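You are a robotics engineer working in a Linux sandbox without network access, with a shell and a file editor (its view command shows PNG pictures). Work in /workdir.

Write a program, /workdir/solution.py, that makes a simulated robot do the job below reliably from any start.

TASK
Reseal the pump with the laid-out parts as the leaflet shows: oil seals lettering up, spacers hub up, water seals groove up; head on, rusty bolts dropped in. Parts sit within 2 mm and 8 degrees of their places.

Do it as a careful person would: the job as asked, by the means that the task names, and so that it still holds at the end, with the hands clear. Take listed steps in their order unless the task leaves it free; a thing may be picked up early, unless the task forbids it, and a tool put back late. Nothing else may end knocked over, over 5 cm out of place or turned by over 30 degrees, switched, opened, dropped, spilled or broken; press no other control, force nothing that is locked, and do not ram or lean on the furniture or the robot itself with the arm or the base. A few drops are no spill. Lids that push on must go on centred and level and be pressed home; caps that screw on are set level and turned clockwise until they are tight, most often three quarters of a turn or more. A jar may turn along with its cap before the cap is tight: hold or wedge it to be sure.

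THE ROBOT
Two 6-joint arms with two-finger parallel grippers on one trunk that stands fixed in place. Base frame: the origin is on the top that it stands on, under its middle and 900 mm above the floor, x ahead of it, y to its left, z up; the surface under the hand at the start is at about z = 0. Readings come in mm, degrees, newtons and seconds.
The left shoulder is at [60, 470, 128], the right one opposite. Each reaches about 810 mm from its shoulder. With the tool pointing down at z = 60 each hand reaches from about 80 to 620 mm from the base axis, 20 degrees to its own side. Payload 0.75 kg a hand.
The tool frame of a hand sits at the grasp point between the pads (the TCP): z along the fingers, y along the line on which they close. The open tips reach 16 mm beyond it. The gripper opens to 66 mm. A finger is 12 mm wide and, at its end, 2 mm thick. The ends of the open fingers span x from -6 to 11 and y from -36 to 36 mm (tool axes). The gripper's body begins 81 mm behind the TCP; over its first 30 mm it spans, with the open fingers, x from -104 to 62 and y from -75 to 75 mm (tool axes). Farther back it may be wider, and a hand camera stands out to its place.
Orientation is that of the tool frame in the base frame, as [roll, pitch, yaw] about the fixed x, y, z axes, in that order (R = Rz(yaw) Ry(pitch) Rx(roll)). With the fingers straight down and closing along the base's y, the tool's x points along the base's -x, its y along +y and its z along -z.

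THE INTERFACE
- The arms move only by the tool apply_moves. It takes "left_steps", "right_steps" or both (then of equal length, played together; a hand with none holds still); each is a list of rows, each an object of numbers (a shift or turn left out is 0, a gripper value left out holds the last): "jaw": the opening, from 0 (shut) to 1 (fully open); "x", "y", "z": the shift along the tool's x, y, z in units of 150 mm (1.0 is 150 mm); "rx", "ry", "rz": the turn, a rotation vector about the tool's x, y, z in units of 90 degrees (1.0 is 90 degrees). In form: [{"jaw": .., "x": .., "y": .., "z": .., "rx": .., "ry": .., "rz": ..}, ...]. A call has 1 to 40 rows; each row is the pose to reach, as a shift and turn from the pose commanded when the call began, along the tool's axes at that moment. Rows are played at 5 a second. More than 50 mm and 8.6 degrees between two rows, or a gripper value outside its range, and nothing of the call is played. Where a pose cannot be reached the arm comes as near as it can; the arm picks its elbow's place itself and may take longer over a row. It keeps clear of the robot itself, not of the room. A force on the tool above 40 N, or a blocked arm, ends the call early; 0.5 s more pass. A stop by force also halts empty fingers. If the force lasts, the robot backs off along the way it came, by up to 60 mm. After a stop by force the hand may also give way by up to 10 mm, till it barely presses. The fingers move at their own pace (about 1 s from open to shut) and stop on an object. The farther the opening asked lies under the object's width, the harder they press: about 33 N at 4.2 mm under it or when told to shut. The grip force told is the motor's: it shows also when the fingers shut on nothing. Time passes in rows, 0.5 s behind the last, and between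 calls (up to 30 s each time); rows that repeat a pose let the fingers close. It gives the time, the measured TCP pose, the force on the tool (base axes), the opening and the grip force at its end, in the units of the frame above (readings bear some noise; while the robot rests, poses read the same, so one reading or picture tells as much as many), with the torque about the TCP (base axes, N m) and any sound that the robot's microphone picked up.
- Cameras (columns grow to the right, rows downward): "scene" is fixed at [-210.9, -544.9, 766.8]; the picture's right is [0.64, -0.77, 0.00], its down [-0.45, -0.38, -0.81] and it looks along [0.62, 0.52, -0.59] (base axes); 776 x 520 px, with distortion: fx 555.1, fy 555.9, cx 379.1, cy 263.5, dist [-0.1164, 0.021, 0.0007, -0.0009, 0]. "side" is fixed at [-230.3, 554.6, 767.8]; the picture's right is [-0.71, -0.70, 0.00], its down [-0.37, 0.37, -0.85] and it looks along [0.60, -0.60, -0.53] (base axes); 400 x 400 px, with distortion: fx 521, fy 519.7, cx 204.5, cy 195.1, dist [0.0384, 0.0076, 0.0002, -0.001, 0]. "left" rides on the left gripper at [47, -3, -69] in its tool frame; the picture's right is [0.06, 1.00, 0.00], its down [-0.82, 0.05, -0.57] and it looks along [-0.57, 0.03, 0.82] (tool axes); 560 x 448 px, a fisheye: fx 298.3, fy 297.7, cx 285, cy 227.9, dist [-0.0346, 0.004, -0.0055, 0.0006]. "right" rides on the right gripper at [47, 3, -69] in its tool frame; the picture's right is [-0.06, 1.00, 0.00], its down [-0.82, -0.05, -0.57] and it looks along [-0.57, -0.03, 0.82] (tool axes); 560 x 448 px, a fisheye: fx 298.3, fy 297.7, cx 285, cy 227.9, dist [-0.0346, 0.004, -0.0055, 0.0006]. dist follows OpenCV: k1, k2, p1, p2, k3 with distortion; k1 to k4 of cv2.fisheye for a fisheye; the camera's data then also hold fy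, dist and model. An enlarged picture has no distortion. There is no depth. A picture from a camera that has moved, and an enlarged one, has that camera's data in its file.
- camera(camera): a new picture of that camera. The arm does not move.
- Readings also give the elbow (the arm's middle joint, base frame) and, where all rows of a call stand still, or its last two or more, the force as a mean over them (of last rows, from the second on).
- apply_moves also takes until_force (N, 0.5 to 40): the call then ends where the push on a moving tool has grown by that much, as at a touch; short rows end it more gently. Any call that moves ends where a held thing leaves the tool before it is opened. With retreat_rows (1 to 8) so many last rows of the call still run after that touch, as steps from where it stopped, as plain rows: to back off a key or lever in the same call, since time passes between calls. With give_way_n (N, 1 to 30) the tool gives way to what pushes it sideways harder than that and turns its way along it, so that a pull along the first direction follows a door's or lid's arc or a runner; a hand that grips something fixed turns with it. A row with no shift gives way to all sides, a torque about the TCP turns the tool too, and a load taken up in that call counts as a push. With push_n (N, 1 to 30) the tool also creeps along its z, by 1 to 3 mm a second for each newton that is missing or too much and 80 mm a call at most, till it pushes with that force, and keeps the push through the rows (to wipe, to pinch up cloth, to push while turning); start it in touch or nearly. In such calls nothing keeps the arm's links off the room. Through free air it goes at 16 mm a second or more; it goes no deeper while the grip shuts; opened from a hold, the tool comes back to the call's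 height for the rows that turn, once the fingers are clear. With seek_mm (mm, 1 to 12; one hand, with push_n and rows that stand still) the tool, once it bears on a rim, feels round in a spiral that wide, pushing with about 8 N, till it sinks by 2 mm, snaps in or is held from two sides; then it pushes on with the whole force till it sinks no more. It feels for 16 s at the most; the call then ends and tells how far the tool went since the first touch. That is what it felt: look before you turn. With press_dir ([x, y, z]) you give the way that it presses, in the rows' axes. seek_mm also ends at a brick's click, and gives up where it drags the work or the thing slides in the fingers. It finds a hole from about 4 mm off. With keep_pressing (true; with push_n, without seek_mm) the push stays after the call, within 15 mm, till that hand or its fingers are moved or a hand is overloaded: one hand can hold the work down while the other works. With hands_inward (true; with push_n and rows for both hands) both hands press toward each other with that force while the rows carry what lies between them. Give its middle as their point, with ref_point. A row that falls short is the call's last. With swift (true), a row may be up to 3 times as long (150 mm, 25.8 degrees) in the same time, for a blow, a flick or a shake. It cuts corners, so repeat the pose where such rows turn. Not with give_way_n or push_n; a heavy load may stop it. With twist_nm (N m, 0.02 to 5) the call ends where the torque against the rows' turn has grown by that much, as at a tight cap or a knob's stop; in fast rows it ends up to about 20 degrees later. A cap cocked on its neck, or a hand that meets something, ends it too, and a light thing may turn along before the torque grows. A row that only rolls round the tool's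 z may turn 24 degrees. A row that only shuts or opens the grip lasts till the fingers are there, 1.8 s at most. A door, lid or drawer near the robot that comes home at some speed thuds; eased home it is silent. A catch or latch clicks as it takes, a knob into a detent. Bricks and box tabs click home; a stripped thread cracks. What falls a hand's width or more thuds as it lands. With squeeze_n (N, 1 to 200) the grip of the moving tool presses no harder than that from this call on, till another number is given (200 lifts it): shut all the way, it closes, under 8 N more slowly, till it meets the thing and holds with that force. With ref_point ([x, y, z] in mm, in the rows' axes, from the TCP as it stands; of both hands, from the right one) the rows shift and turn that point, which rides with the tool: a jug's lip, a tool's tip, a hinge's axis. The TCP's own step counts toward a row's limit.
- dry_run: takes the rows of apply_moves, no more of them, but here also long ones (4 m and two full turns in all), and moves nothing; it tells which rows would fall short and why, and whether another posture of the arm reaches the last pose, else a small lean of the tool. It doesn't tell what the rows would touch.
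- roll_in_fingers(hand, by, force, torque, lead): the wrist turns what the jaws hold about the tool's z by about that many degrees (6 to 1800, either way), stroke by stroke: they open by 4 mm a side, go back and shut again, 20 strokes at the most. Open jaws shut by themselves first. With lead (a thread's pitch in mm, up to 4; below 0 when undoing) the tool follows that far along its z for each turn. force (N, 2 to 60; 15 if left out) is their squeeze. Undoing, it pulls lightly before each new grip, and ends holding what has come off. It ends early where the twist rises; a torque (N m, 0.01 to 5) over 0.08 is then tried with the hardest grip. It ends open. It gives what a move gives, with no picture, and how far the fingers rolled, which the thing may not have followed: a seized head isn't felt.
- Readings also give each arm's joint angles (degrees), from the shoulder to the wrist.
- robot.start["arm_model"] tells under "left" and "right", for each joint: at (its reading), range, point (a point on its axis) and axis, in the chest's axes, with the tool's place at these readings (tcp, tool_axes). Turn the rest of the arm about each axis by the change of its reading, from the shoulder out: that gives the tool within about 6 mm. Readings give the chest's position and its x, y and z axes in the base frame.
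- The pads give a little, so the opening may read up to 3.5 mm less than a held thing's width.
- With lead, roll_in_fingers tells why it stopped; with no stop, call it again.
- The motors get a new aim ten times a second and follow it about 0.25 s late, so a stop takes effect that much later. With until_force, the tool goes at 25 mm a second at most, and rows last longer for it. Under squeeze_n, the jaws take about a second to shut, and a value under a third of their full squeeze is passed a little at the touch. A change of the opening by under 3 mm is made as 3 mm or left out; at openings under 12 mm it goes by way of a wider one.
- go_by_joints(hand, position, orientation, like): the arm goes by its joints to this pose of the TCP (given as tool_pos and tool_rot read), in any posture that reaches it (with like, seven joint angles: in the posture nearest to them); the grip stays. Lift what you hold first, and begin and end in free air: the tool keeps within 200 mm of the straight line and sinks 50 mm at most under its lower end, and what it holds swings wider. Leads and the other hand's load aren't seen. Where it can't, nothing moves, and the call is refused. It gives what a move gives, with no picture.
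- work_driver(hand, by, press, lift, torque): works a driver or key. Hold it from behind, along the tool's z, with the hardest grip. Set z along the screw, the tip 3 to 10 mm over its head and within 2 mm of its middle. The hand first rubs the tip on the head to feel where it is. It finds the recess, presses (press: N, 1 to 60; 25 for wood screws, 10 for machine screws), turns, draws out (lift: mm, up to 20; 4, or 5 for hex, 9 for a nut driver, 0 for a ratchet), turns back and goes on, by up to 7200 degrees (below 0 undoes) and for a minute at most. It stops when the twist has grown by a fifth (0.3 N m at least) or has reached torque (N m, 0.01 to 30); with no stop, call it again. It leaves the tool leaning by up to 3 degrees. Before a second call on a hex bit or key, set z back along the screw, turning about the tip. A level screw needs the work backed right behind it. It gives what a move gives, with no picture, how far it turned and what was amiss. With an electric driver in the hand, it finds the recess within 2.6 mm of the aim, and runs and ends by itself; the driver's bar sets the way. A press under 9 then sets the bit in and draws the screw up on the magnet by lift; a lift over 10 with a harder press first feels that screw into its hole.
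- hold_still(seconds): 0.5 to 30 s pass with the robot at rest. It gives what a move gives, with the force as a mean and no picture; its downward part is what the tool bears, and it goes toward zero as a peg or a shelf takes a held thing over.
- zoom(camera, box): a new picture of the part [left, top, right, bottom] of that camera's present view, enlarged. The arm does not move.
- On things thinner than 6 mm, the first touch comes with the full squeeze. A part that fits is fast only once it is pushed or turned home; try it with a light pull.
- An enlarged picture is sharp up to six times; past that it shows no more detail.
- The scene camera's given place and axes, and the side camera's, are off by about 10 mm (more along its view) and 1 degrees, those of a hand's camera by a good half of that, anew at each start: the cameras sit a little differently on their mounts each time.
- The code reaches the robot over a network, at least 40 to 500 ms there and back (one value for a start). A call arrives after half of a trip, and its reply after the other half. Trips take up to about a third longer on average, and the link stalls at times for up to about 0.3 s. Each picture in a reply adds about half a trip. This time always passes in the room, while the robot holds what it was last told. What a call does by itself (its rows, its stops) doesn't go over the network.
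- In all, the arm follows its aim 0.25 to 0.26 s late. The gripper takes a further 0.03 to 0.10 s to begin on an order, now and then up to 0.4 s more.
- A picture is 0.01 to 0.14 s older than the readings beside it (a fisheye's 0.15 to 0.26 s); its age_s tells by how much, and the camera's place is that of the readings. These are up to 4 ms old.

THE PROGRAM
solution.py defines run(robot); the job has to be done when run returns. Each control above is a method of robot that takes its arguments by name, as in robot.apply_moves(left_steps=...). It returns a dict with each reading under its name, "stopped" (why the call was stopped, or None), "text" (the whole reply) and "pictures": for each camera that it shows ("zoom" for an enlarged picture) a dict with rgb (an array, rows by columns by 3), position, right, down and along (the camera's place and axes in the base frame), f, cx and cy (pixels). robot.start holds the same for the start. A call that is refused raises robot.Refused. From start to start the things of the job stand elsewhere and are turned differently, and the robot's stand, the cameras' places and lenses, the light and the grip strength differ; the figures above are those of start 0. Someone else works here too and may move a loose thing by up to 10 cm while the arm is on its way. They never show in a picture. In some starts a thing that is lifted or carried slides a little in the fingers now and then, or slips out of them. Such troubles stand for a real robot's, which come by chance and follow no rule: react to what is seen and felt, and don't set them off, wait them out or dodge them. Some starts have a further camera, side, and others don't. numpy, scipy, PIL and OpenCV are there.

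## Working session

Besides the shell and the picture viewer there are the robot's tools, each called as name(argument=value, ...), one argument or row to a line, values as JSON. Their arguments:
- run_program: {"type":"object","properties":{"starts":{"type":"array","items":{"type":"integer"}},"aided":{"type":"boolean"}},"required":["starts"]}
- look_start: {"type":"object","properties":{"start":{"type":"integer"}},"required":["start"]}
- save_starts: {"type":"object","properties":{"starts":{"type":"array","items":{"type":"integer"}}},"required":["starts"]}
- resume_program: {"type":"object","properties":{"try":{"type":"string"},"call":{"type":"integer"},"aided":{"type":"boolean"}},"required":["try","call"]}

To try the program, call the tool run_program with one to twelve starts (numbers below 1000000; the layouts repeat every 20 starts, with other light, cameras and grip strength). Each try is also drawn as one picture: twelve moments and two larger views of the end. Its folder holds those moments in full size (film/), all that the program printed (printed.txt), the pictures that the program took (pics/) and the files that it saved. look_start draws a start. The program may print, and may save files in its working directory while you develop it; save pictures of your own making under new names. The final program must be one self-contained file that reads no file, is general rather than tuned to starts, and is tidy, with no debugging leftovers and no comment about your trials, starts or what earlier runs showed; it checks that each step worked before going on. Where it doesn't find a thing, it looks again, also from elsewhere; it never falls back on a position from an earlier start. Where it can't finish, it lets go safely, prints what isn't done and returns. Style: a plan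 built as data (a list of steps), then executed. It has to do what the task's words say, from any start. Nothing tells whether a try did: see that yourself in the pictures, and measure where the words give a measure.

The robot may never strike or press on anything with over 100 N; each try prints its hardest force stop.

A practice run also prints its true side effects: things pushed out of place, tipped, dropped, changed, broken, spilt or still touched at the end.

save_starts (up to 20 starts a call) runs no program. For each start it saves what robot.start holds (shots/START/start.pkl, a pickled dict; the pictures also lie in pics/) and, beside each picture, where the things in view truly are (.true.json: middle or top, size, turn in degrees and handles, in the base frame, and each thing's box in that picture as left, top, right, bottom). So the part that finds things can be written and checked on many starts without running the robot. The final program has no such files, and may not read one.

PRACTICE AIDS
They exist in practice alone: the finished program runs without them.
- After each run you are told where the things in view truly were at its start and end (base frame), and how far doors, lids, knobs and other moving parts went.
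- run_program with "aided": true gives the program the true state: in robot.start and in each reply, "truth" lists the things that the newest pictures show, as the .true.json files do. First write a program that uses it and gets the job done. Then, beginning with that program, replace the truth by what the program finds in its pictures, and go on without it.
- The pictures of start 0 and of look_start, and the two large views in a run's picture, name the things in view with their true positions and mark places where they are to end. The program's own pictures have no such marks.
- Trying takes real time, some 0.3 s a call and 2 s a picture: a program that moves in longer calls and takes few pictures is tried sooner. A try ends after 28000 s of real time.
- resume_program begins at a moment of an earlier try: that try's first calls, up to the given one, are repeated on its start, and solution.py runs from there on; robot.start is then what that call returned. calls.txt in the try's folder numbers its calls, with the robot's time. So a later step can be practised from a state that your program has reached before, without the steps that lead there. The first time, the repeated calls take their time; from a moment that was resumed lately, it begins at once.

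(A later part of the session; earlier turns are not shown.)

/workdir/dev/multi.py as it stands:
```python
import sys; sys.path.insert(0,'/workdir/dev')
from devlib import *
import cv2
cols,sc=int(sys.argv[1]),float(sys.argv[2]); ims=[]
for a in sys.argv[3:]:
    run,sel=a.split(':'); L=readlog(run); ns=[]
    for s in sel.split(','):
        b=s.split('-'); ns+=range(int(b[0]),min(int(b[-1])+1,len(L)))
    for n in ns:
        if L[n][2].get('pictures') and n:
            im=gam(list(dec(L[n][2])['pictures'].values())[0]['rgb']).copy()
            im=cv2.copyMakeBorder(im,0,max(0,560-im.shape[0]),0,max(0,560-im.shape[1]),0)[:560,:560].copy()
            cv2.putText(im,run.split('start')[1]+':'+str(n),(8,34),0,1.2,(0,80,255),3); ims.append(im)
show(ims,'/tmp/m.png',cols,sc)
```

run_program(
  starts=[0,1,2,3,4,5,6,7,8,9,10,11],
)

```text
start 0: the program ran to its end; ended at 266 s after 105 calls; force stops 0; side effects: none; picture: runs/034_start0/film.png
truly, at the start (base frame, mm): oil seal middle [211.0, -197.0, 2.0], turned 63.0 degrees; oil seal middle [441.0, 84.0, 2.0], turned 178.0 degrees; oil seal middle [355.0, 98.0, 2.0], turned 126.0 degrees; clean brass spacer middle [289.0, 27.0, 4.0], turned -12.0 degrees; clean brass spacer middle [439.0, 29.0, 4.0], turned 81.0 degrees; scuffed brass spacer middle [371.0, -260.0, 4.0], turned -100.0 degrees; water seal middle [343.0, -88.0, 4.0], turned -48.0 degrees; water seal middle [491.0, 51.0, 3.0], turned 167.0 degrees; water seal middle [265.0, -181.0, 3.0], turned -9.0 degrees; brass pump head middle [550.0, -29.0, 24.0], turned -9.0 degrees; rusty bolt middle [423.0, -32.0, 4.0], turned -19.0 degrees; rusty bolt middle [350.0, 10.0, 4.0], turned 0.0 degrees; rusty bolt middle [278.0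, -18.0, 4.0], turned -179.0 degrees; rusty bolt middle [223.0, 19.0, 4.0], turned -124.0 degrees; rusty bolt middle [215.0, -69.0, 4.0], turned -72.0 degrees; right pump plunger middle [390.0, 180.0, 84.0], slid to -3.5 (shut -4.0, open 4.0)
truly, at the end (base frame, mm): oil seal middle [184.0, -45.0, 2.0], turned 172.0 degrees; oil seal middle [441.0, 84.0, 2.0], turned 178.0 degrees; oil seal middle [355.0, 98.0, 2.0], turned 126.0 degrees; clean brass spacer middle [289.0, 27.0, 4.0], turned -12.0 degrees; clean brass spacer middle [439.0, 29.0, 4.0], turned 81.0 degrees; scuffed brass spacer middle [371.0, -260.0, 4.0], turned -100.0 degrees; water seal middle [343.0, -88.0, 4.0], turned -48.0 degrees; water seal middle [491.0, 51.0, 3.0], turned 167.0 degrees; water seal middle [265.0, -181.0, 3.0], turned -9.0 degrees; brass pump head middle [550.0, -29.0, 24.0], turned -9.0 degrees; rusty bolt middle [423.0, -32.0, 4.0], turned -19.0 degrees; rusty bolt middle [350.0, 10.0, 4.0], turned 0.0 degrees; rusty bolt middle [278.0, -18.0, 4.0], turned -179.0 degrees; rusty bolt middle [223.0, 19.0, 4.0], turned -124.0 degrees; rusty bolt middle [215.0, -69.0, 4.0], turned -72.0 degrees; small o-ring middle [350.0, -26.0, 1.0], turned -30.0 degrees
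truly, parts that move: right pump plunger slides from -4 (shut) to 4 (open) mm: -3.5 at the start, -3.5 to -3.5 on the way, -3.5 at the end; torn carton flap turns from 0 (shut) to 120 (open) degrees: -0 at the start, -0 to -0 on the way, -0 at the end; left pump plunger slides from -4 (shut) to 4 (open) mm: -0 at the start, -0 to -0 on the way, -0 at the end; middle pump plunger slides from -4 (shut) to 4 (open) mm: 3.5 at the start, 3.5 to 3.5 on the way, 3.5 at the end
calls 105

start 1: the program ran to its end; ended at 295 s after 136 calls; force stops 0; side effects: washer on the floor; picture: runs/034_start1/film.png
truly, at the start (base frame, mm): oil seal middle [324.0, -214.0, 2.0], turned -2.0 degrees; oil seal middle [276.0, -209.0, 2.0], turned 106.0 degrees; oil seal middle [318.0, -80.0, 4.0], turned 34.0 degrees; clean brass spacer middle [543.0, -61.0, 4.0], turned -45.0 degrees; clean brass spacer middle [452.0, 40.0, 4.0], turned 134.0 degrees; scuffed brass spacer middle [463.0, -279.0, 4.0], turned 82.0 degrees; water seal middle [217.0, 67.0, 3.0], turned -147.0 degrees; water seal middle [390.0, -218.0, 3.0], turned 125.0 degrees; water seal middle [365.0, 61.0, 3.0], turned -22.0 degrees; brass pump head middle [561.0, 75.0, 24.0], turned 42.0 degrees; rusty bolt middle [475.0, -30.0, 4.0], turned 13.0 degrees; rusty bolt middle [322.0, 21.0, 4.0], turned -4.0 degrees; rusty bolt middle [285.0, -20.0, 4.0], turned -172.0 degrees; rusty bolt middle [227.0, 15.0, 4.0], turned -86.0 degrees; rusty bolt middle [319.0, -133.0, 4.0], turned -80.0 degrees; right pump plunger middle [390.0, 180.0, 84.0], slid to -3.5 (shut -4.0, open 4.0)
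truly, at the end (base frame, mm): oil seal middle [324.0, -214.0, 2.0], turned -2.0 degrees; oil seal middle [276.0, -209.0, 2.0], turned 106.0 degrees; oil seal middle [297.0, -84.0, 2.0], turned 106.0 degrees; clean brass spacer middle [543.0, -61.0, 4.0], turned -45.0 degrees; clean brass spacer middle [452.0, 40.0, 4.0], turned 134.0 degrees; scuffed brass spacer middle [463.0, -279.0, 4.0], turned 82.0 degrees; water seal middle [217.0, 67.0, 3.0], turned -147.0 degrees; water seal middle [390.0, -218.0, 3.0], turned 125.0 degrees; water seal middle [365.0, 61.0, 3.0], turned -22.0 degrees; brass pump head middle [561.0, 75.0, 24.0], turned 42.0 degrees; rusty bolt middle [475.0, -30.0, 4.0], turned 13.0 degrees; rusty bolt middle [322.0, 21.0, 4.0], turned -4.0 degrees; rusty bolt middle [285.0, -20.0, 4.0], turned -172.0 degrees; rusty bolt middle [227.0, 15.0, 4.0], turned -86.0 degrees; rusty bolt middle [319.0, -133.0, 4.0], turned -80.0 degrees; torn carton middle [443.0, -142.0, 7.0], turned -90.0 degrees
truly, parts that move: right pump plunger slides from -4 (shut) to 4 (open) mm: -3.5 at the start, -3.5 to -3.5 on the way, -3.5 at the end; torn carton flap turns from 0 (shut) to 120 (open) degrees: -0 at the start, -0 to -0 on the way, -0 at the end; middle pump plunger slides from -4 (shut) to 4 (open) mm: 3.5 at the start, 3.5 to 3.5 on the way, 3.5 at the end; left pump plunger slides from -4 (shut) to 4 (open) mm: -0 at the start, -0 to -0 on the way, -0 at the end
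calls 136

start 2: the program ran to its end; ended at 270 s after 120 calls; force stops 0; side effects: none; picture: runs/034_start2/film.png
truly, at the start (base frame, mm): oil seal middle [329.0, -233.0, 2.0], turned -99.0 degrees; oil seal middle [224.0, -145.0, 2.0], turned 34.0 degrees; oil seal middle [358.0, -76.0, 4.0], turned 111.0 degrees; clean brass spacer middle [393.0, -234.0, 4.0], turned -95.0 degrees; clean brass spacer middle [407.0, 60.0, 4.0], turned 178.0 degrees; scuffed brass spacer middle [296.0, -141.0, 4.0], turned 29.0 degrees; water seal middle [226.0, -193.0, 3.0], turned 178.0 degrees; water seal middle [457.0, 82.0, 3.0], turned -98.0 degrees; water seal middle [363.0, 59.0, 3.0], turned -125.0 degrees; brass pump head middle [544.0, -20.0, 24.0], turned -31.0 degrees; rusty bolt middle [405.0, -74.0, 4.0], turned 22.0 degrees; rusty bolt middle [426.0, -1.0, 4.0], turned -31.0 degrees; rusty bolt middle [286.0, 24.0, 4.0], turned 158.0 degrees; rusty bolt middle [230.0, 16.0, 4.0], turned -96.0 degrees; rusty bolt middle [221.0, -60.0, 4.0], turned -89.0 degrees; right pump plunger middle [390.0, 180.0, 84.0], slid to -3.5 (shut -4.0, open 4.0)
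truly, at the end (base frame, mm): oil seal middle [329.0, -233.0, 2.0], turned -99.0 degrees; oil seal middle [198.0, -48.0, 2.0], turned 165.0 degrees; oil seal middle [358.0, -76.0, 4.0], turned 111.0 degrees; clean brass spacer middle [393.0, -234.0, 4.0], turned -95.0 degrees; clean brass spacer middle [407.0, 60.0, 4.0], turned 178.0 degrees; scuffed brass spacer middle [296.0, -141.0, 4.0], turned 29.0 degrees; water seal middle [226.0, -193.0, 3.0], turned 178.0 degrees; water seal middle [457.0, 82.0, 3.0], turned -98.0 degrees; water seal middle [363.0, 59.0, 3.0], turned -125.0 degrees; brass pump head middle [544.0, -20.0, 24.0], turned -31.0 degrees; rusty bolt middle [405.0, -74.0, 4.0], turned 22.0 degrees; rusty bolt middle [426.0, -1.0, 4.0], turned -31.0 degrees; rusty bolt middle [286.0, 24.0, 4.0], turned 158.0 degrees; rusty bolt middle [230.0, 16.0, 4.0], turned -96.0 degrees; rusty bolt middle [221.0, -60.0, 4.0], turned -89.0 degrees; small o-ring middle [350.0, -26.0, 1.0], turned -30.0 degrees
truly, parts that move: right pump plunger slides from -4 (shut) to 4 (open) mm: -3.5 at the start, -3.5 to -3.5 on the way, -3.5 at the end; torn carton flap turns from 0 (shut) to 120 (open) degrees: -0 at the start, -0 to -0 on the way, -0 at the end; left pump plunger slides from -4 (shut) to 4 (open) mm: -0 at the start, -0 to -0 on the way, -0 at the end; middle pump plunger slides from -4 (shut) to 4 (open) mm: 3.5 at the start, 3.5 to 3.5 on the way, 3.5 at the end
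calls 120

start 3: the program ran to its end; ended at 178 s after 67 calls; force stops 0; side effects: none; picture: runs/034_start3/film.png
truly, at the start (base frame, mm): oil seal middle [325.0, -45.0, 3.0], turned 65.0 degrees; oil seal middle [214.0, 89.0, 2.0], turned -62.0 degrees; oil seal middle [220.0, -160.0, 2.0], turned 7.0 degrees; clean brass spacer middle [456.0, -284.0, 4.0], turned -76.0 degrees; clean brass spacer middle [538.0, -102.0, 4.0], turned 89.0 degrees; scuffed brass spacer middle [292.0, -221.0, 4.0], turned -155.0 degrees; water seal middle [464.0, -224.0, 3.0], turned 48.0 degrees; water seal middle [287.0, -157.0, 3.0], turned -109.0 degrees; water seal middle [377.0, 61.0, 3.0], turned 144.0 degrees; brass pump head middle [482.0, 50.0, 24.0], turned 30.0 degrees; rusty bolt middle [410.0, -44.0, 4.0], turned 8.0 degrees; rusty bolt middle [374.0, 16.0, 4.0], turned -17.0 degrees; rusty bolt middle [281.0, -3.0, 4.0], turned 165.0 degrees; rusty bolt middle [219.0, 20.0, 4.0], turned -90.0 degrees; rusty bolt middle [211.0, -37.0, 4.0], turned -93.0 degrees; right pump plunger middle [390.0, 180.0, 84.0], slid to -3.5 (shut -4.0, open 4.0)
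truly, at the end (base frame, mm): oil seal middle [325.0, -45.0, 3.0], turned 65.0 degrees; oil seal middle [214.0, 89.0, 2.0], turned -62.0 degrees; oil seal middle [239.0, -95.0, 2.0], turned -8.0 degrees; clean brass spacer middle [456.0, -284.0, 4.0], turned -76.0 degrees; clean brass spacer middle [538.0, -102.0, 4.0], turned 89.0 degrees; scuffed brass spacer middle [292.0, -221.0, 4.0], turned -155.0 degrees; water seal middle [464.0, -224.0, 3.0], turned 48.0 degrees; water seal middle [287.0, -157.0, 3.0], turned -109.0 degrees; water seal middle [377.0, 61.0, 3.0], turned 144.0 degrees; brass pump head middle [482.0, 50.0, 24.0], turned 30.0 degrees; rusty bolt middle [410.0, -44.0, 4.0], turned 8.0 degrees; rusty bolt middle [374.0, 16.0, 4.0], turned -17.0 degrees; rusty bolt middle [281.0, -3.0, 4.0], turned 165.0 degrees; rusty bolt middle [219.0, 20.0, 4.0], turned -90.0 degrees; rusty bolt middle [211.0, -37.0, 4.0], turned -93.0 degrees; torn carton middle [443.0, -142.0, 7.0], turned -90.0 degrees
truly, parts that move: right pump plunger slides from -4 (shut) to 4 (open) mm: -3.5 at the start, -3.5 to -3.5 on the way, -3.5 at the end; pump hand wheel turns from 0 (shut) to 360 (open) degrees: 0 at the start, 0 to 0 on the way, 0 at the end; torn carton flap turns from 0 (shut) to 120 (open) degrees: -0 at the start, -0 to -0 on the way, -0 at the end; left pump plunger slides from -4 (shut) to 4 (open) mm: -0 at the start, -0 to -0 on the way, -0 at the end; middle pump plunger slides from -4 (shut) to 4 (open) mm: 3.5 at the start, 3.5 to 3.5 on the way, 3.5 at the end
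calls 67

start 4: the program ran to its end; ended at 282 s after 116 calls; force stops 0; side effects: none; picture: runs/034_start4/film.png
truly, at the start (base frame, mm): oil seal middle [503.0, 139.0, 2.0], turned -124.0 degrees; oil seal middle [526.0, -23.0, 2.0], turned -17.0 degrees; oil seal middle [306.0, -132.0, 2.0], turned 90.0 degrees; clean brass spacer middle [410.0, -167.0, 4.0], turned 95.0 degrees; clean brass spacer middle [458.0, 103.0, 4.0], turned 89.0 degrees; scuffed brass spacer middle [300.0, 70.0, 4.0], turned -90.0 degrees; water seal middle [235.0, -158.0, 3.0], turned -61.0 degrees; water seal middle [344.0, 131.0, 3.0], turned -89.0 degrees; water seal middle [267.0, -81.0, 4.0], turned -110.0 degrees; brass pump head middle [490.0, 40.0, 24.0], turned 0.0 degrees; rusty bolt middle [443.0, -18.0, 4.0], turned -9.0 degrees; rusty bolt middle [385.0, 88.0, 4.0], turned 13.0 degrees; rusty bolt middle [275.0, 31.0, 4.0], turned -175.0 degrees; rusty bolt middle [219.0, 59.0, 4.0], turned -100.0 degrees; rusty bolt middle [227.0, -28.0, 4.0], turned -90.0 degrees; torn carton flap middle [364.0, -76.0, 7.0], turned to -0.0 degrees (shut 0.0, open 120.0)
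truly, at the end (base frame, mm): oil seal middle [503.0, 139.0, 2.0], turned -124.0 degrees; oil seal middle [526.0, -23.0, 2.0], turned -17.0 degrees; oil seal middle [209.0, -25.0, 2.0], turned 73.0 degrees; clean brass spacer middle [410.0, -167.0, 4.0], turned 95.0 degrees; clean brass spacer middle [458.0, 103.0, 4.0], turned 89.0 degrees; scuffed brass spacer middle [300.0, 70.0, 4.0], turned -90.0 degrees; water seal middle [235.0, -158.0, 3.0], turned -61.0 degrees; water seal middle [344.0, 131.0, 3.0], turned -89.0 degrees; water seal middle [267.0, -81.0, 4.0], turned -110.0 degrees; brass pump head middle [490.0, 40.0, 24.0], turned 0.0 degrees; rusty bolt middle [443.0, -18.0, 4.0], turned -9.0 degrees; rusty bolt middle [385.0, 88.0, 4.0], turned 13.0 degrees; rusty bolt middle [275.0, 31.0, 4.0], turned -175.0 degrees; rusty bolt middle [219.0, 59.0, 4.0], turned -100.0 degrees; rusty bolt middle [233.0, -27.0, 4.0], turned -170.0 degrees; torn carton flap middle [364.0, -76.0, 7.0], turned to -0.0 degrees (shut 0.0, open 120.0)
truly, parts that move: torn carton flap turns from 0 (shut) to 120 (open) degrees: -0 at the start, -0 to -0 on the way, -0 at the end; left pump plunger slides from -4 (shut) to 4 (open) mm: -0 at the start, -0 to -0 on the way, -0 at the end; middle pump plunger slides from -4 (shut) to 4 (open) mm: 3.5 at the start, 3.5 to 3.5 on the way, 3.5 at the end; right pump plunger slides from -4 (shut) to 4 (open) mm: -3.5 at the start, -3.5 to -3.5 on the way, -3.5 at the end
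calls 116

start 5: the program ran to its end; ended at 273 s after 111 calls; force stops 0; side effects: none; picture: runs/034_start5/film.png
truly, at the start (base frame, mm): oil seal middle [266.0, 28.0, 2.0], turned 95.0 degrees; oil seal middle [223.0, -130.0, 2.0], turned -174.0 degrees; oil seal middle [263.0, -54.0, 4.0], turned -7.0 degrees; clean brass spacer middle [422.0, 19.0, 4.0], turned -173.0 degrees; clean brass spacer middle [373.0, 57.0, 4.0], turned -162.0 degrees; scuffed brass spacer middle [480.0, -241.0, 4.0], turned -98.0 degrees; water seal middle [312.0, -159.0, 3.0], turned 11.0 degrees; water seal middle [524.0, 95.0, 3.0], turned -38.0 degrees; water seal middle [412.0, -232.0, 3.0], turned 58.0 degrees; brass pump head middle [541.0, -42.0, 24.0], turned 173.0 degrees; rusty bolt middle [429.0, -68.0, 4.0], turned 16.0 degrees; rusty bolt middle [338.0, 18.0, 4.0], turned 4.0 degrees; rusty bolt middle [271.0, -9.0, 4.0], turned -176.0 degrees; rusty bolt middle [221.0, 10.0, 4.0], turned -88.0 degrees; rusty bolt middle [230.0, -50.0, 4.0], turned -90.0 degrees; right pump plunger middle [390.0, 180.0, 84.0], slid to -3.5 (shut -4.0, open 4.0)
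truly, at the end (base frame, mm): oil seal middle [266.0, 28.0, 2.0], turned 95.0 degrees; oil seal middle [204.0, -42.0, 10.0], turned -49.0 degrees; oil seal middle [263.0, -54.0, 4.0], turned -7.0 degrees; clean brass spacer middle [422.0, 19.0, 4.0], turned -173.0 degrees; clean brass spacer middle [373.0, 57.0, 4.0], turned -162.0 degrees; scuffed brass spacer middle [480.0, -241.0, 4.0], turned -98.0 degrees; water seal middle [312.0, -159.0, 3.0], turned 11.0 degrees; water seal middle [524.0, 95.0, 3.0], turned -38.0 degrees; water seal middle [412.0, -232.0, 3.0], turned 58.0 degrees; brass pump head middle [541.0, -42.0, 24.0], turned 173.0 degrees; rusty bolt middle [429.0, -68.0, 4.0], turned 16.0 degrees; rusty bolt middle [338.0, 18.0, 4.0], turned 4.0 degrees; rusty bolt middle [271.0, -9.0, 4.0], turned -176.0 degrees; rusty bolt middle [221.0, 10.0, 4.0], turned -88.0 degrees; rusty bolt middle [230.0, -50.0, 4.0], turned -90.0 degrees; small o-ring middle [350.0, -26.0, 1.0], turned -30.0 degrees
truly, parts that move: right pump plunger slides from -4 (shut) to 4 (open) mm: -3.5 at the start, -3.5 to -3.5 on the way, -3.5 at the end; torn carton flap turns from 0 (shut) to 120 (open) degrees: -0 at the start, -0 to -0 on the way, -0 at the end; middle pump plunger slides from -4 (shut) to 4 (open) mm: 3.5 at the start, 3.5 to 3.5 on the way, 3.5 at the end
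calls 111

start 6: the program ran to its end; ended at 284 s after 106 calls; force stops 0; side effects: none; picture: runs/034_start6/film.png
truly, at the start (base frame, mm): oil seal middle [379.0, 84.0, 2.0], turned 142.0 degrees; oil seal middle [223.0, 1.0, 4.0], turned -49.0 degrees; oil seal middle [298.0, -168.0, 2.0], turned 160.0 degrees; clean brass spacer middle [267.0, 96.0, 4.0], turned 45.0 degrees; clean brass spacer middle [223.0, -142.0, 4.0], turned 71.0 degrees; scuffed brass spacer middle [413.0, 28.0, 4.0], turned -52.0 degrees; water seal middle [226.0, -46.0, 3.0], turned 171.0 degrees; water seal middle [461.0, 64.0, 3.0], turned 39.0 degrees; water seal middle [239.0, -292.0, 3.0], turned 13.0 degrees; brass pump head middle [548.0, 14.0, 24.0], turned -80.0 degrees; rusty bolt middle [452.0, -62.0, 4.0], turned 20.0 degrees; rusty bolt middle [434.0, -11.0, 4.0], turned -2.0 degrees; rusty bolt middle [386.0, -72.0, 4.0], turned 168.0 degrees; rusty bolt middle [300.0, 7.0, 4.0], turned -90.0 degrees; rusty bolt middle [340.0, -141.0, 4.0], turned -86.0 degrees; middle pump plunger middle [390.0, 210.0, 91.0], slid to 3.5 (shut -4.0, open 4.0)
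truly, at the end (base frame, mm): oil seal middle [379.0, 84.0, 2.0], turned 142.0 degrees; oil seal middle [223.0, 1.0, 4.0], turned -49.0 degrees; oil seal middle [184.0, -29.0, 2.0], turned -66.0 degrees; clean brass spacer middle [267.0, 96.0, 4.0], turned 45.0 degrees; clean brass spacer middle [223.0, -142.0, 4.0], turned 71.0 degrees; scuffed brass spacer middle [413.0, 28.0, 4.0], turned -52.0 degrees; water seal middle [226.0, -46.0, 3.0], turned 171.0 degrees; water seal middle [461.0, 64.0, 3.0], turned 39.0 degrees; water seal middle [239.0, -292.0, 3.0], turned 13.0 degrees; brass pump head middle [548.0, 14.0, 24.0], turned -80.0 degrees; rusty bolt middle [452.0, -62.0, 4.0], turned 20.0 degrees; rusty bolt middle [434.0, -11.0, 4.0], turned -2.0 degrees; rusty bolt middle [386.0, -72.0, 4.0], turned 168.0 degrees; rusty bolt middle [300.0, 7.0, 4.0], turned -90.0 degrees; rusty bolt middle [340.0, -141.0, 4.0], turned -86.0 degrees; large o-ring middle [277.0, -63.0, 2.0], turned -70.0 degrees
truly, parts that move: middle pump plunger slides from -4 (shut) to 4 (open) mm: 3.5 at the start, 3.5 to 3.5 on the way, 3.5 at the end; torn carton flap turns from 0 (shut) to 120 (open) degrees: -0 at the start, -0 to -0 on the way, -0 at the end; right pump plunger slides from -4 (shut) to 4 (open) mm: -3.5 at the start, -3.5 to -3.5 on the way, -3.5 at the end; left pump plunger slides from -4 (shut) to 4 (open) mm: -0 at the start, -0 to -0 on the way, -0 at the end
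calls 106

start 7: the program ran to its end; ended at 301 s after 144 calls; force stops 0; side effects: none; picture: runs/034_start7/film.png
truly, at the start (base frame, mm): oil seal middle [427.0, -263.0, 2.0], turned -118.0 degrees; oil seal middle [306.0, -250.0, 2.0], turned -25.0 degrees; oil seal middle [455.0, 58.0, 2.0], turned -33.0 degrees; clean brass spacer middle [403.0, -4.0, 4.0], turned -16.0 degrees; clean brass spacer middle [247.0, -211.0, 4.0], turned -30.0 degrees; scuffed brass spacer middle [367.0, 62.0, 4.0], turned -169.0 degrees; water seal middle [302.0, -72.0, 4.0], turned 129.0 degrees; water seal middle [471.0, 7.0, 3.0], turned -169.0 degrees; water seal middle [538.0, -92.0, 3.0], turned 92.0 degrees; brass pump head middle [543.0, 47.0, 24.0], turned 80.0 degrees; rusty bolt middle [476.0, -52.0, 4.0], turned 22.0 degrees; rusty bolt middle [307.0, 35.0, 4.0], turned -10.0 degrees; rusty bolt middle [293.0, -22.0, 4.0], turned -166.0 degrees; rusty bolt middle [242.0, 10.0, 4.0], turned -94.0 degrees; rusty bolt middle [228.0, -53.0, 4.0], turned -85.0 degrees; right pump plunger middle [390.0, 180.0, 84.0], slid to -3.5 (shut -4.0, open 4.0)
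truly, at the end (base frame, mm): oil seal middle [434.0, -272.0, 2.0], turned -118.0 degrees; oil seal middle [306.0, -250.0, 2.0], turned -25.0 degrees; oil seal middle [475.0, 36.0, 2.0], turned -43.0 degrees; clean brass spacer middle [403.0, -4.0, 4.0], turned -16.0 degrees; clean brass spacer middle [247.0, -211.0, 4.0], turned -30.0 degrees; scuffed brass spacer middle [367.0, 62.0, 4.0], turned -169.0 degrees; water seal middle [302.0, -72.0, 4.0], turned 129.0 degrees; water seal middle [471.0, 7.0, 3.0], turned -169.0 degrees; water seal middle [538.0, -92.0, 3.0], turned 92.0 degrees; brass pump head middle [543.0, 47.0, 24.0], turned 80.0 degrees; rusty bolt middle [476.0, -52.0, 4.0], turned 22.0 degrees; rusty bolt middle [307.0, 35.0, 4.0], turned -10.0 degrees; rusty bolt middle [293.0, -22.0, 4.0], turned -166.0 degrees; rusty bolt middle [242.0, 10.0, 4.0], turned -94.0 degrees; rusty bolt middle [228.0, -53.0, 4.0], turned -85.0 degrees; small o-ring middle [350.0, -26.0, 1.0], turned -30.0 degrees
truly, parts that move: right pump plunger slides from -4 (shut) to 4 (open) mm: -3.5 at the start, -3.5 to -3.5 on the way, -3.5 at the end; torn carton flap turns from 0 (shut) to 120 (open) degrees: -0 at the start, -0 to -0 on the way, -0 at the end; left pump plunger slides from -4 (shut) to 4 (open) mm: -0 at the start, -0 to -0 on the way, -0 at the end; middle pump plunger slides from -4 (shut) to 4 (open) mm: 3.5 at the start, 3.5 to 3.5 on the way, 3.5 at the end
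calls 144

start 8: the program ran to its end; ended at 226 s after 90 calls; force stops 0; side effects: none; picture: runs/034_start8/film.png
truly, at the start (base frame, mm): oil seal middle [471.0, 186.0, 2.0], turned 75.0 degrees; oil seal middle [554.0, 6.0, 2.0], turned -28.0 degrees; oil seal middle [399.0, -120.0, 2.0], turned -103.0 degrees; clean brass spacer middle [268.0, 127.0, 4.0], turned -87.0 degrees; clean brass spacer middle [401.0, 112.0, 4.0], turned 98.0 degrees; scuffed brass spacer middle [561.0, 195.0, 4.0], turned -43.0 degrees; water seal middle [311.0, -42.0, 3.0], turned -63.0 degrees; water seal middle [264.0, 55.0, 3.0], turned -101.0 degrees; water seal middle [344.0, -104.0, 3.0], turned 137.0 degrees; brass pump head middle [509.0, 113.0, 24.0], turned 2.0 degrees; rusty bolt middle [494.0, 25.0, 4.0], turned 12.0 degrees; rusty bolt middle [329.0, 116.0, 4.0], turned -2.0 degrees; rusty bolt middle [270.0, 90.0, 4.0], turned 180.0 degrees; rusty bolt middle [219.0, 115.0, 4.0], turned -93.0 degrees; rusty bolt middle [222.0, 24.0, 4.0], turned -100.0 degrees; large o-ring middle [269.0, 14.0, 1.0], turned 20.0 degrees
truly, at the end (base frame, mm): oil seal middle [471.0, 186.0, 2.0], turned 75.0 degrees; oil seal middle [554.0, 6.0, 2.0], turned -28.0 degrees; oil seal middle [373.0, 53.0, 10.0], turned 90.0 degrees; clean brass spacer middle [268.0, 127.0, 4.0], turned -87.0 degrees; clean brass spacer middle [401.0, 112.0, 4.0], turned 98.0 degrees; scuffed brass spacer middle [561.0, 195.0, 4.0], turned -43.0 degrees; water seal middle [311.0, -42.0, 3.0], turned -63.0 degrees; water seal middle [264.0, 55.0, 3.0], turned -101.0 degrees; water seal middle [344.0, -104.0, 3.0], turned 137.0 degrees; brass pump head middle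 [509.0, 113.0, 24.0], turned 2.0 degrees; rusty bolt middle [494.0, 25.0, 4.0], turned 12.0 degrees; rusty bolt middle [329.0, 116.0, 4.0], turned -2.0 degrees; rusty bolt middle [270.0, 90.0, 4.0], turned 180.0 degrees; rusty bolt middle [219.0, 115.0, 4.0], turned -93.0 degrees; rusty bolt middle [222.0, 24.0, 4.0], turned -100.0 degrees; hex key middle [280.0, 185.0, 3.0], turned -10.0 degrees
truly, parts that move: left pump plunger slides from -4 (shut) to 4 (open) mm: -0 at the start, -0 to -0 on the way, -0 at the end; torn carton flap turns from 0 (shut) to 120 (open) degrees: -0 at the start, -0 to -0 on the way, -0 at the end; right pump plunger slides from -4 (shut) to 4 (open) mm: -3.5 at the start, -3.5 to -3.5 on the way, -3.5 at the end; middle pump plunger slides from -4 (shut) to 4 (open) mm: 3.5 at the start, 3.5 to 3.5 on the way, 3.5 at the end
calls 90

start 9: the program ran to its end; ended at 252 s after 108 calls; force stops 0; side effects: none; picture: runs/034_start9/film.png
truly, at the start (base frame, mm): oil seal middle [460.0, 74.0, 2.0], turned 117.0 degrees; oil seal middle [445.0, 28.0, 2.0], turned 37.0 degrees; oil seal middle [384.0, 26.0, 2.0], turned 160.0 degrees; clean brass spacer middle [387.0, 73.0, 4.0], turned -37.0 degrees; clean brass spacer middle [246.0, -146.0, 4.0], turned 136.0 degrees; scuffed brass spacer middle [337.0, -195.0, 4.0], turned 27.0 degrees; water seal middle [281.0, 94.0, 3.0], turned -146.0 degrees; water seal middle [497.0, -225.0, 3.0], turned 56.0 degrees; water seal middle [237.0, -213.0, 3.0], turned -12.0 degrees; brass pump head middle [561.0, 59.0, 24.0], turned -170.0 degrees; rusty bolt middle [407.0, -44.0, 4.0], turned -24.0 degrees; rusty bolt middle [330.0, 12.0, 4.0], turned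 20.0 degrees; rusty bolt middle [274.0, 2.0, 4.0], turned -175.0 degrees; rusty bolt middle [213.0, 11.0, 4.0], turned -94.0 degrees; rusty bolt middle [223.0, -56.0, 4.0], turned -92.0 degrees; middle pump plunger middle [390.0, 210.0, 91.0], slid to 3.5 (shut -4.0, open 4.0)
truly, at the end (base frame, mm): oil seal middle [460.0, 74.0, 2.0], turned 117.0 degrees; oil seal middle [242.0, 109.0, 10.0], turned -147.0 degrees; oil seal middle [384.0, 26.0, 2.0], turned 160.0 degrees; clean brass spacer middle [387.0, 73.0, 4.0], turned -37.0 degrees; clean brass spacer middle [246.0, -146.0, 4.0], turned 136.0 degrees; scuffed brass spacer middle [337.0, -195.0, 4.0], turned 27.0 degrees; water seal middle [281.0, 94.0, 3.0], turned -146.0 degrees; water seal middle [497.0, -225.0, 3.0], turned 56.0 degrees; water seal middle [237.0, -213.0, 3.0], turned -12.0 degrees; brass pump head middle [561.0, 59.0, 24.0], turned -170.0 degrees; rusty bolt middle [407.0, -44.0, 4.0], turned -24.0 degrees; rusty bolt middle [330.0, 12.0, 4.0], turned 20.0 degrees; rusty bolt middle [274.0, 2.0, 4.0], turned -175.0 degrees; rusty bolt middle [213.0, 11.0, 4.0], turned -94.0 degrees; rusty bolt middle [223.0, -56.0, 4.0], turned -92.0 degrees; large o-ring middle [269.0, -86.0, 1.0], turned 20.0 degrees
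truly, parts that move: middle pump plunger slides from -4 (shut) to 4 (open) mm: 3.5 at the start, 3.5 to 3.5 on the way, 3.5 at the end; pump hand wheel turns from 0 (shut) to 360 (open) degrees: 0 at the start, 0 to 0 on the way, 0 at the end; torn carton flap turns from 0 (shut) to 120 (open) degrees: -0 at the start, -0 to -0 on the way, -0 at the end; right pump plunger slides from -4 (shut) to 4 (open) mm: -3.5 at the start, -3.5 to -3.5 on the way, -3.5 at the end
calls 108

start 10: the program ran to its end; ended at 217 s after 85 calls; force stops 0; side effects: none; picture: runs/034_start10/film.png
truly, at the start (base frame, mm): oil seal middle [329.0, -211.0, 2.0], turned -171.0 degrees; oil seal middle [478.0, 38.0, 2.0], turned 149.0 degrees; oil seal middle [273.0, -170.0, 2.0], turned 35.0 degrees; clean brass spacer middle [427.0, -85.0, 4.0], turned 97.0 degrees; clean brass spacer middle [329.0, -3.0, 4.0], turned 83.0 degrees; scuffed brass spacer middle [416.0, -9.0, 4.0], turned -29.0 degrees; water seal middle [216.0, 33.0, 3.0], turned -169.0 degrees; water seal middle [237.0, -273.0, 3.0], turned -116.0 degrees; water seal middle [387.0, -261.0, 3.0], turned 116.0 degrees; brass pump head middle [527.0, -82.0, 24.0], turned -2.0 degrees; rusty bolt middle [389.0, -128.0, 4.0], turned -8.0 degrees; rusty bolt middle [375.0, 39.0, 4.0], turned -2.0 degrees; rusty bolt middle [280.0, -48.0, 4.0], turned 178.0 degrees; rusty bolt middle [222.0, -35.0, 4.0], turned -93.0 degrees; rusty bolt middle [221.0, -144.0, 4.0], turned -75.0 degrees; middle pump plunger middle [390.0, 160.0, 91.0], slid to 3.5 (shut -4.0, open 4.0)
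truly, at the end (base frame, mm): oil seal middle [329.0, -211.0, 2.0], turned -171.0 degrees; oil seal middle [478.0, 38.0, 2.0], turned 149.0 degrees; oil seal middle [189.0, -38.0, 10.0], turned 120.0 degrees; clean brass spacer middle [427.0, -85.0, 4.0], turned 97.0 degrees; clean brass spacer middle [329.0, -3.0, 4.0], turned 83.0 degrees; scuffed brass spacer middle [416.0, -9.0, 4.0], turned -29.0 degrees; water seal middle [216.0, 33.0, 3.0], turned -169.0 degrees; water seal middle [237.0, -273.0, 3.0], turned -116.0 degrees; brass pump head middle [527.0, -82.0, 24.0], turned -2.0 degrees; rusty bolt middle [375.0, 39.0, 4.0], turned -2.0 degrees; rusty bolt middle [280.0, -48.0, 4.0], turned 178.0 degrees; rusty bolt middle [222.0, -35.0, 4.0], turned -93.0 degrees; rusty bolt middle [221.0, -144.0, 4.0], turned -75.0 degrees; back-up washer middle [335.0, -132.0, 2.0], turned -56.0 degrees; back-up washer middle [329.0, -134.0, 2.0], turned -73.0 degrees; back-up washer middle [321.0, -133.0, 1.0], turned -90.0 degrees
truly, parts that move: middle pump plunger slides from -4 (shut) to 4 (open) mm: 3.5 at the start, 3.5 to 3.5 on the way, 3.5 at the end; torn carton flap turns from 0 (shut) to 120 (open) degrees: -0 at the start, -0 to -0 on the way, -0 at the end; left pump plunger slides from -4 (shut) to 4 (open) mm: -0 at the start, -0 to -0 on the way, -0 at the end; right pump plunger slides from -4 (shut) to 4 (open) mm: -3.5 at the start, -3.5 to -3.5 on the way, -3.5 at the end
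calls 85

start 11: the program ran to its end; ended at 302 s after 124 calls; force stops 0; side effects: none; picture: runs/034_start11/film.png
truly, at the start (base frame, mm): oil seal middle [288.0, 89.0, 2.0], turned 20.0 degrees; oil seal middle [453.0, -220.0, 2.0], turned -148.0 degrees; oil seal middle [354.0, -275.0, 2.0], turned 6.0 degrees; clean brass spacer middle [468.0, 77.0, 4.0], turned -144.0 degrees; clean brass spacer middle [447.0, 23.0, 4.0], turned -171.0 degrees; scuffed brass spacer middle [431.0, -26.0, 4.0], turned -87.0 degrees; water seal middle [351.0, -25.0, 4.0], turned -98.0 degrees; water seal middle [304.0, -181.0, 3.0], turned -134.0 degrees; water seal middle [382.0, 74.0, 3.0], turned 27.0 degrees; brass pump head middle [562.0, 4.0, 24.0], turned 79.0 degrees; rusty bolt middle [472.0, -80.0, 4.0], turned 7.0 degrees; rusty bolt middle [370.0, 24.0, 4.0], turned 4.0 degrees; rusty bolt middle [284.0, 28.0, 4.0], turned 178.0 degrees; rusty bolt middle [220.0, 23.0, 4.0], turned -69.0 degrees; rusty bolt middle [225.0, -73.0, 4.0], turned -82.0 degrees; middle pump plunger middle [390.0, 210.0, 91.0], slid to 3.5 (shut -4.0, open 4.0)
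truly, at the end (base frame, mm): oil seal middle [262.0, 107.0, 2.0], turned 138.0 degrees; oil seal middle [453.0, -220.0, 2.0], turned -148.0 degrees; oil seal middle [354.0, -275.0, 2.0], turned 6.0 degrees; clean brass spacer middle [468.0, 77.0, 4.0], turned -144.0 degrees; clean brass spacer middle [447.0, 23.0, 4.0], turned -171.0 degrees; scuffed brass spacer middle [431.0, -26.0, 4.0], turned -87.0 degrees; water seal middle [351.0, -25.0, 4.0], turned -98.0 degrees; water seal middle [283.0, -237.0, 3.0], turned -136.0 degrees; water seal middle [382.0, 74.0, 3.0], turned 27.0 degrees; brass pump head middle [562.0, 4.0, 24.0], turned 79.0 degrees; rusty bolt middle [472.0, -80.0, 4.0], turned 7.0 degrees; rusty bolt middle [370.0, 24.0, 4.0], turned 4.0 degrees; rusty bolt middle [284.0, 28.0, 4.0], turned 178.0 degrees; rusty bolt middle [220.0, 23.0, 4.0], turned -69.0 degrees; rusty bolt middle [225.0, -73.0, 4.0], turned -82.0 degrees; small o-ring middle [335.0, -19.0, 2.0], turned 1.0 degrees
truly, parts that move: middle pump plunger slides from -4 (shut) to 4 (open) mm: 3.5 at the start, 3.5 to 3.5 on the way, 3.5 at the end; torn carton flap turns from 0 (shut) to 120 (open) degrees: -0 at the start, -0 to -0 on the way, -0 at the end; pump hand wheel turns from 0 (shut) to 360 (open) degrees: 0 at the start, 0 to 0 on the way, 0 at the end; right pump plunger slides from -4 (shut) to 4 (open) mm: -3.5 at the start, -3.5 to -3.5 on the way, -3.5 at the end; left pump plunger slides from -4 (shut) to 4 (open) mm: -0 at the start, -0 to -0 on the way, -0 at the end
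calls 124
```

```bash
cd /workdir; tail -4 runs/034_start0/out.txt | cut -c1-200; for i in 0 1 2 4 5 6 7 8 9 10 11; do echo "== $i"; grep "on edge\|rolled\|LOOK\|FAILED\|not held\|Error\|GRASP" runs/034_start$i/out.txt | cut -c1-170; done
```

```text
    return "upturned " * self.upturned + ("spacer" if self.kind.endswith("spacer") else self.kind)
           ~~~~~~~~~~~~^~~~~~~~~~~~~~~
TypeError: can't multiply sequence by non-int of type 'numpy.bool'

== 0
[61] GRASP oil seal False 7.06 left [-60 -45 0]
[75] on edge [166.   -48.    -1.09] 30.00 -78.43 [-1.35  1.33  0.12] 19.20 [67.31 40.64 76.32 36.99 66.48 78.18] [-0.10 1.80 8.60]
[77] rolled [16.18 -1.1  -1.01] 19.40 [6.20 -14.60 -5.30]
[82] LOOK oil seal True [-6.92 -4.18  1.22] [1.00 1.00] tilt 0.13 groove -0.37 letters 0.24
[82] GRASP oil seal True 8.87 right [150 -45 0]
[96] on edge [166.   -48.    -1.09] 0.00 75.91 [-3.37 -4.62 -2.91] 19.40 [61.32 35.54 86.63 35.13 81.15 50.21] [-1.90 -4.30 7.10]
[98] rolled [15.67  0.43 -6.19] 19.40 [-9.10 -12.90 2.90]
[103] LOOK oil seal False [ 4.76 -0.24  0.52] [0.92 0.91] tilt 0.29 groove 1.19 letters 0.01
[103] GRASP clean spacer False 5.40 right [10 -45 0]
TypeError: can't multiply sequence by non-int of type 'numpy.bool'
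== 1
[61] GRASP oil seal False 6.07 left [-10 -45 0]
[71] not held oil seal 0.00
[73] GRASP oil seal False 15.19 left [-20 -45 0]
[84] not held oil seal 0.00
[86] GRASP oil seal False 10.74 right [-40 -45 0]
[97] not held oil seal 0.00
[99] GRASP oil seal False 6.80 left [-80 -45 0]
[108] not held oil seal 0.00
[110] GRASP oil seal False 7.84 left [-20 -45 0]
[120] not held oil seal 0.00
[122] GRASP oil seal False 7.27 left [-20 -45 0]
[131] not held oil seal 0.00
[133] GRASP clean spacer False 5.40 right [-10 -45 0]
TypeError: can't multiply sequence by non-int of type 'numpy.bool'
== 2
[61] GRASP oil seal False 5.40 left [-120 -45 0]
[78] on edge [178.   -48.     0.85] 30.00 -77.17 [-1.26  3.26 -1.91] 19.40 [65.36 41.71 75.67 38.25 67.34 79.09] [-4.20 10.30 7.80]
[80] rolled [17.91 -0.89 -2.07] 19.40 [5.20 -12.40 -6.00]
[85] LOOK oil seal True [-7.66 -4.56 -0.83] [0.87 0.96] tilt 4.89 groove -0.31 letters 0.20
[85] GRASP oil seal True 7.69 left [-160 -45 0]
[94] not held oil seal 0.00
[96] GRASP oil seal True 8.89 right [150 -45 0]
[111] on edge [178.   -48.     0.85] 0.00 74.38 [-0.39 -2.34 -1.98] 19.60 [60.91 36.98 84.58 32.51 81.97 49.01] [-2.30 -5.20 9.60]
[113] rolled [19.17  0.07 -5.06] 19.30 [-8.00 -11.10 2.30]
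[118] LOOK oil seal False [ 2.08 -0.17 -0.11] [0.92 0.88] tilt 0.28 groove 1.29 letters 0.02
[118] GRASP clean spacer False 5.40 right [10 -45 0]
TypeError: can't multiply sequence by non-int of type 'numpy.bool'
== 4
[61] GRASP oil seal False 13.30 left [-40 -45 0]
[76] on edge [178.   -48.    -1.74] 30.00 -77.18 [-0.27  1.56 -0.47] 19.10 [63.97 41.79 74.92 41.55 66.74 78.87] [-6.20 13.60 9.90]
[78] rolled [17.07 -0.32 -1.22] 19.10 [4.00 -10.40 -4.40]
[83] LOOK oil seal True [ 3.34 -0.08  2.02] [0.41 0.36] tilt 21.43 groove -0.23 letters 0.02
[83] GRASP oil seal True 5.40 right [10 -45 0]
[98] not held oil seal 0.00
[100] GRASP oil seal True 5.88 right [130 -45 0]
[109] not held oil seal 0.00
[111] GRASP oil seal True 9.90 right [-180 -45 0]
[113] FAILED Lost('the oil seal is not where it lay')
[113] GRASP clean spacer False 8.20 right [-30 -45 0]
TypeError: can't multiply sequence by non-int of type 'numpy.bool'
== 5
[61] GRASP oil seal False 5.40 left [-40 -45 0]
[72] on edge [190.   -48.    -0.62] 30.00 -75.90 [-2.38  2.43 -3.35] 19.20 [61.9  42.18 73.91 44.08 70.37 78.01] [-6.40 12.40 9.60]
[74] rolled [17.4  -1.66 -4.61] 19.20 [0.80 -2.40 -3.40]
[79] LOOK oil seal True [8.88 0.16 0.16] [0.10 0.10] tilt 0.02 groove -0.06 letters 0.06
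[79] GRASP oil seal True 7.86 left [10 -45 0]
[89] not held oil seal 16.10
[92] GRASP oil seal True 7.30 left [-140 -45 0]
[102] not held oil seal 19.20
[105] GRASP oil seal True 5.40 right [30 -45 0]
[109] FAILED Lost('the oil seal is not where it lay')
[109] GRASP clean spacer False 5.40 right [10 -45 0]
TypeError: can't multiply sequence by non-int of type 'numpy.bool'
== 6
[62] GRASP oil seal False 5.40 left [-90 -45 0]
[74] on edge [166.   -48.    -0.49] 30.00 -78.42 [-1.46  0.83 -1.02] 19.40 [65.26 40.97 76.97 40.15 67.33 74.95] [-1.90 4.20 8.80]
[76] rolled [17.54 -1.49 -1.13] 19.40 [5.70 -12.80 -4.40]
[81] LOOK oil seal True [1.74 0.6  2.73] [0.28 0.29] tilt 17.81 groove -0.35 letters 0.07
[81] GRASP oil seal True 5.40 right [20 -45 0]
[96] on edge [166.   -36.    -0.49] 0.00 76.27 [ 0.74 -4.47 -1.15] 16.70 [61.77 38.64 82.05 34.91 79.76 51.67] [-2.80 -8.10 8.00]
[98] rolled [13.57  1.5  -1.89] 16.70 [-7.70 -8.60 4.90]
[103] LOOK oil seal False [2.07 3.49 0.22] [0.96 0.84] tilt 0.34 groove 1.22 letters 0.02
[103] GRASP clean spacer False 5.40 left [-120 -45 0]
TypeError: can't multiply sequence by non-int of type 'numpy.bool'
== 7
[70] GRASP oil seal False 9.22 right [-40 -45 0]
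[82] not held oil seal 0.00
[84] GRASP oil seal False 9.23 right [-40 -45 0]
[95] not held oil seal 0.00
[97] GRASP oil seal False 9.21 right [-40 -45 0]
[103] not held oil seal 0.00
[105] GRASP oil seal False 9.19 right [-40 -45 0]
[112] not held oil seal 0.00
[114] GRASP oil seal False 9.18 right [-40 -45 0]
[126] not held oil seal 0.00
[128] GRASP oil seal False 9.20 right [-40 -45 0]
[139] not held oil seal 0.00
[141] GRASP clean spacer False 6.10 left [0 -45 0]
TypeError: can't multiply sequence by non-int of type 'numpy.bool'
== 8
[61] GRASP oil seal False 6.88 left [-40 -45 0]
[78] on edge [394.    48.    -1.92] 180.00 -51.65 [-0.65  3.38 -0.72] 19.40 [ 63.38  35.26  87.36 -48.13  51.32 -91.49] [-4.20 8.40 8.20]
[80] rolled [15.91 -0.2  -0.63] 19.40 [5.90 -11.40 -4.90]
[85] LOOK oil seal True [-6.18 -1.68 -0.04] [0.16 0.20] tilt 0.00 groove -0.05 letters 0.05
[85] GRASP oil seal True 11.82 left [-90 -45 0]
[87] FAILED Lost('the oil seal is not where it lay')
[87] GRASP clean spacer False 5.40 right [20 -45 0]
TypeError: can't multiply sequence by non-int of type 'numpy.bool'
== 9
[61] GRASP oil seal False 5.40 right [80 -45 0]
[75] on edge [238.   120.     1.19] -60.00 73.21 [-1.68 -3.07 -1.93] 19.10 [ 65.12  48.05  63.1   37.07  52.49 105.84] [-6.40 -13.50 6.10]
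[77] rolled [11.9  -3.41 -2.38] 19.00 [7.40 15.70 -2.90]
[83] LOOK oil seal True [-4.38  6.54 -0.72] [1.00 1.00] tilt 0.10 groove -0.46 letters 0.19
[83] GRASP oil seal True 5.40 right [30 -45 0]
[98] on edge [238.   120.     1.19] -60.00 73.21 [-0.   -3.68 -2.74] 19.10 [ 64.81  48.19  63.22  37.54  52.53 105.42] [-1.60 -6.30 8.10]
[100] rolled [11.68 -2.36 -2.52] 19.20 [6.30 16.30 -2.60]
[106] LOOK oil seal False [ 7.82 -5.65 -0.25] [0.13 0.12] tilt 0.01 groove -0.02 letters 0.07
[106] GRASP clean spacer False 5.40 left [-110 -45 0]
TypeError: can't multiply sequence by non-int of type 'numpy.bool'
== 10
[61] GRASP oil seal False 5.44 left [-50 -45 0]
[73] on edge [166.   -48.    -0.13] 30.00 -78.41 [-0.51  1.73 -0.95] 19.50 [65.12 40.8  77.38 42.63 64.72 79.6 ] [-4.20 9.00 9.90]
[75] rolled [18.47 -0.09 -1.09] 19.20 [5.20 -10.30 -2.60]
[80] LOOK oil seal True [10.32 -1.08  0.16] [0.19 0.19] tilt 0.02 groove 0.00 letters 0.05
[80] GRASP oil seal True 7.67 left [-160 -45 0]
[82] FAILED Lost('the oil seal is not where it lay')
[82] GRASP clean spacer False 5.40 left [-30 -45 0]
TypeError: can't multiply sequence by non-int of type 'numpy.bool'
== 11
[65] GRASP oil seal False 6.80 right [100 -45 0]
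[80] on edge [262.   120.     0.43] -60.00 71.09 [-0.93 -3.91 -2.95] 19.50 [ 63.05  50.55  57.31  32.94  58.58 100.7 ] [-7.20 -15.30 4.60]
[82] rolled [12.2  -2.93 -3.72] 19.50 [1.00 6.90 -4.50]
[88] LOOK oil seal True [-2.67  5.93 -0.11] [1.00 1.00] tilt 0.11 groove -0.47 letters 0.19
[88] GRASP oil seal True 5.40 right [20 -45 0]
[96] not held oil seal 0.40
[98] GRASP oil seal True 5.40 right [20 -45 0]
[114] on edge [262.   120.     0.43] -60.00 71.09 [ 1.81 -5.18 -6.58] 19.50 [ 62.9   50.5   57.45  32.62  58.63 101.02] [-3.10 -5.80 6.20]
[116] rolled [13.07 -2.49 -7.68] 19.30 [10.30 19.60 -2.60]
[122] LOOK oil seal False [-3.22  1.21 -0.3 ] [1.00 1.00] tilt 0.13 groove -0.42 letters 0.24
[122] GRASP clean spacer False 5.40 left [0 -45 0]
TypeError: can't multiply sequence by non-int of type 'numpy.bool'
```

```bash
cd /workdir; python dev/multi.py 6 0.4 034_start0:76,78,82,97,99,103 034_start2:79,81,85,112,114,118 034_start8:79,81,85 034_start11:81,83,88 034_start10:74,76,80 034_start6:75,77,81
```

```text
(no output)
```

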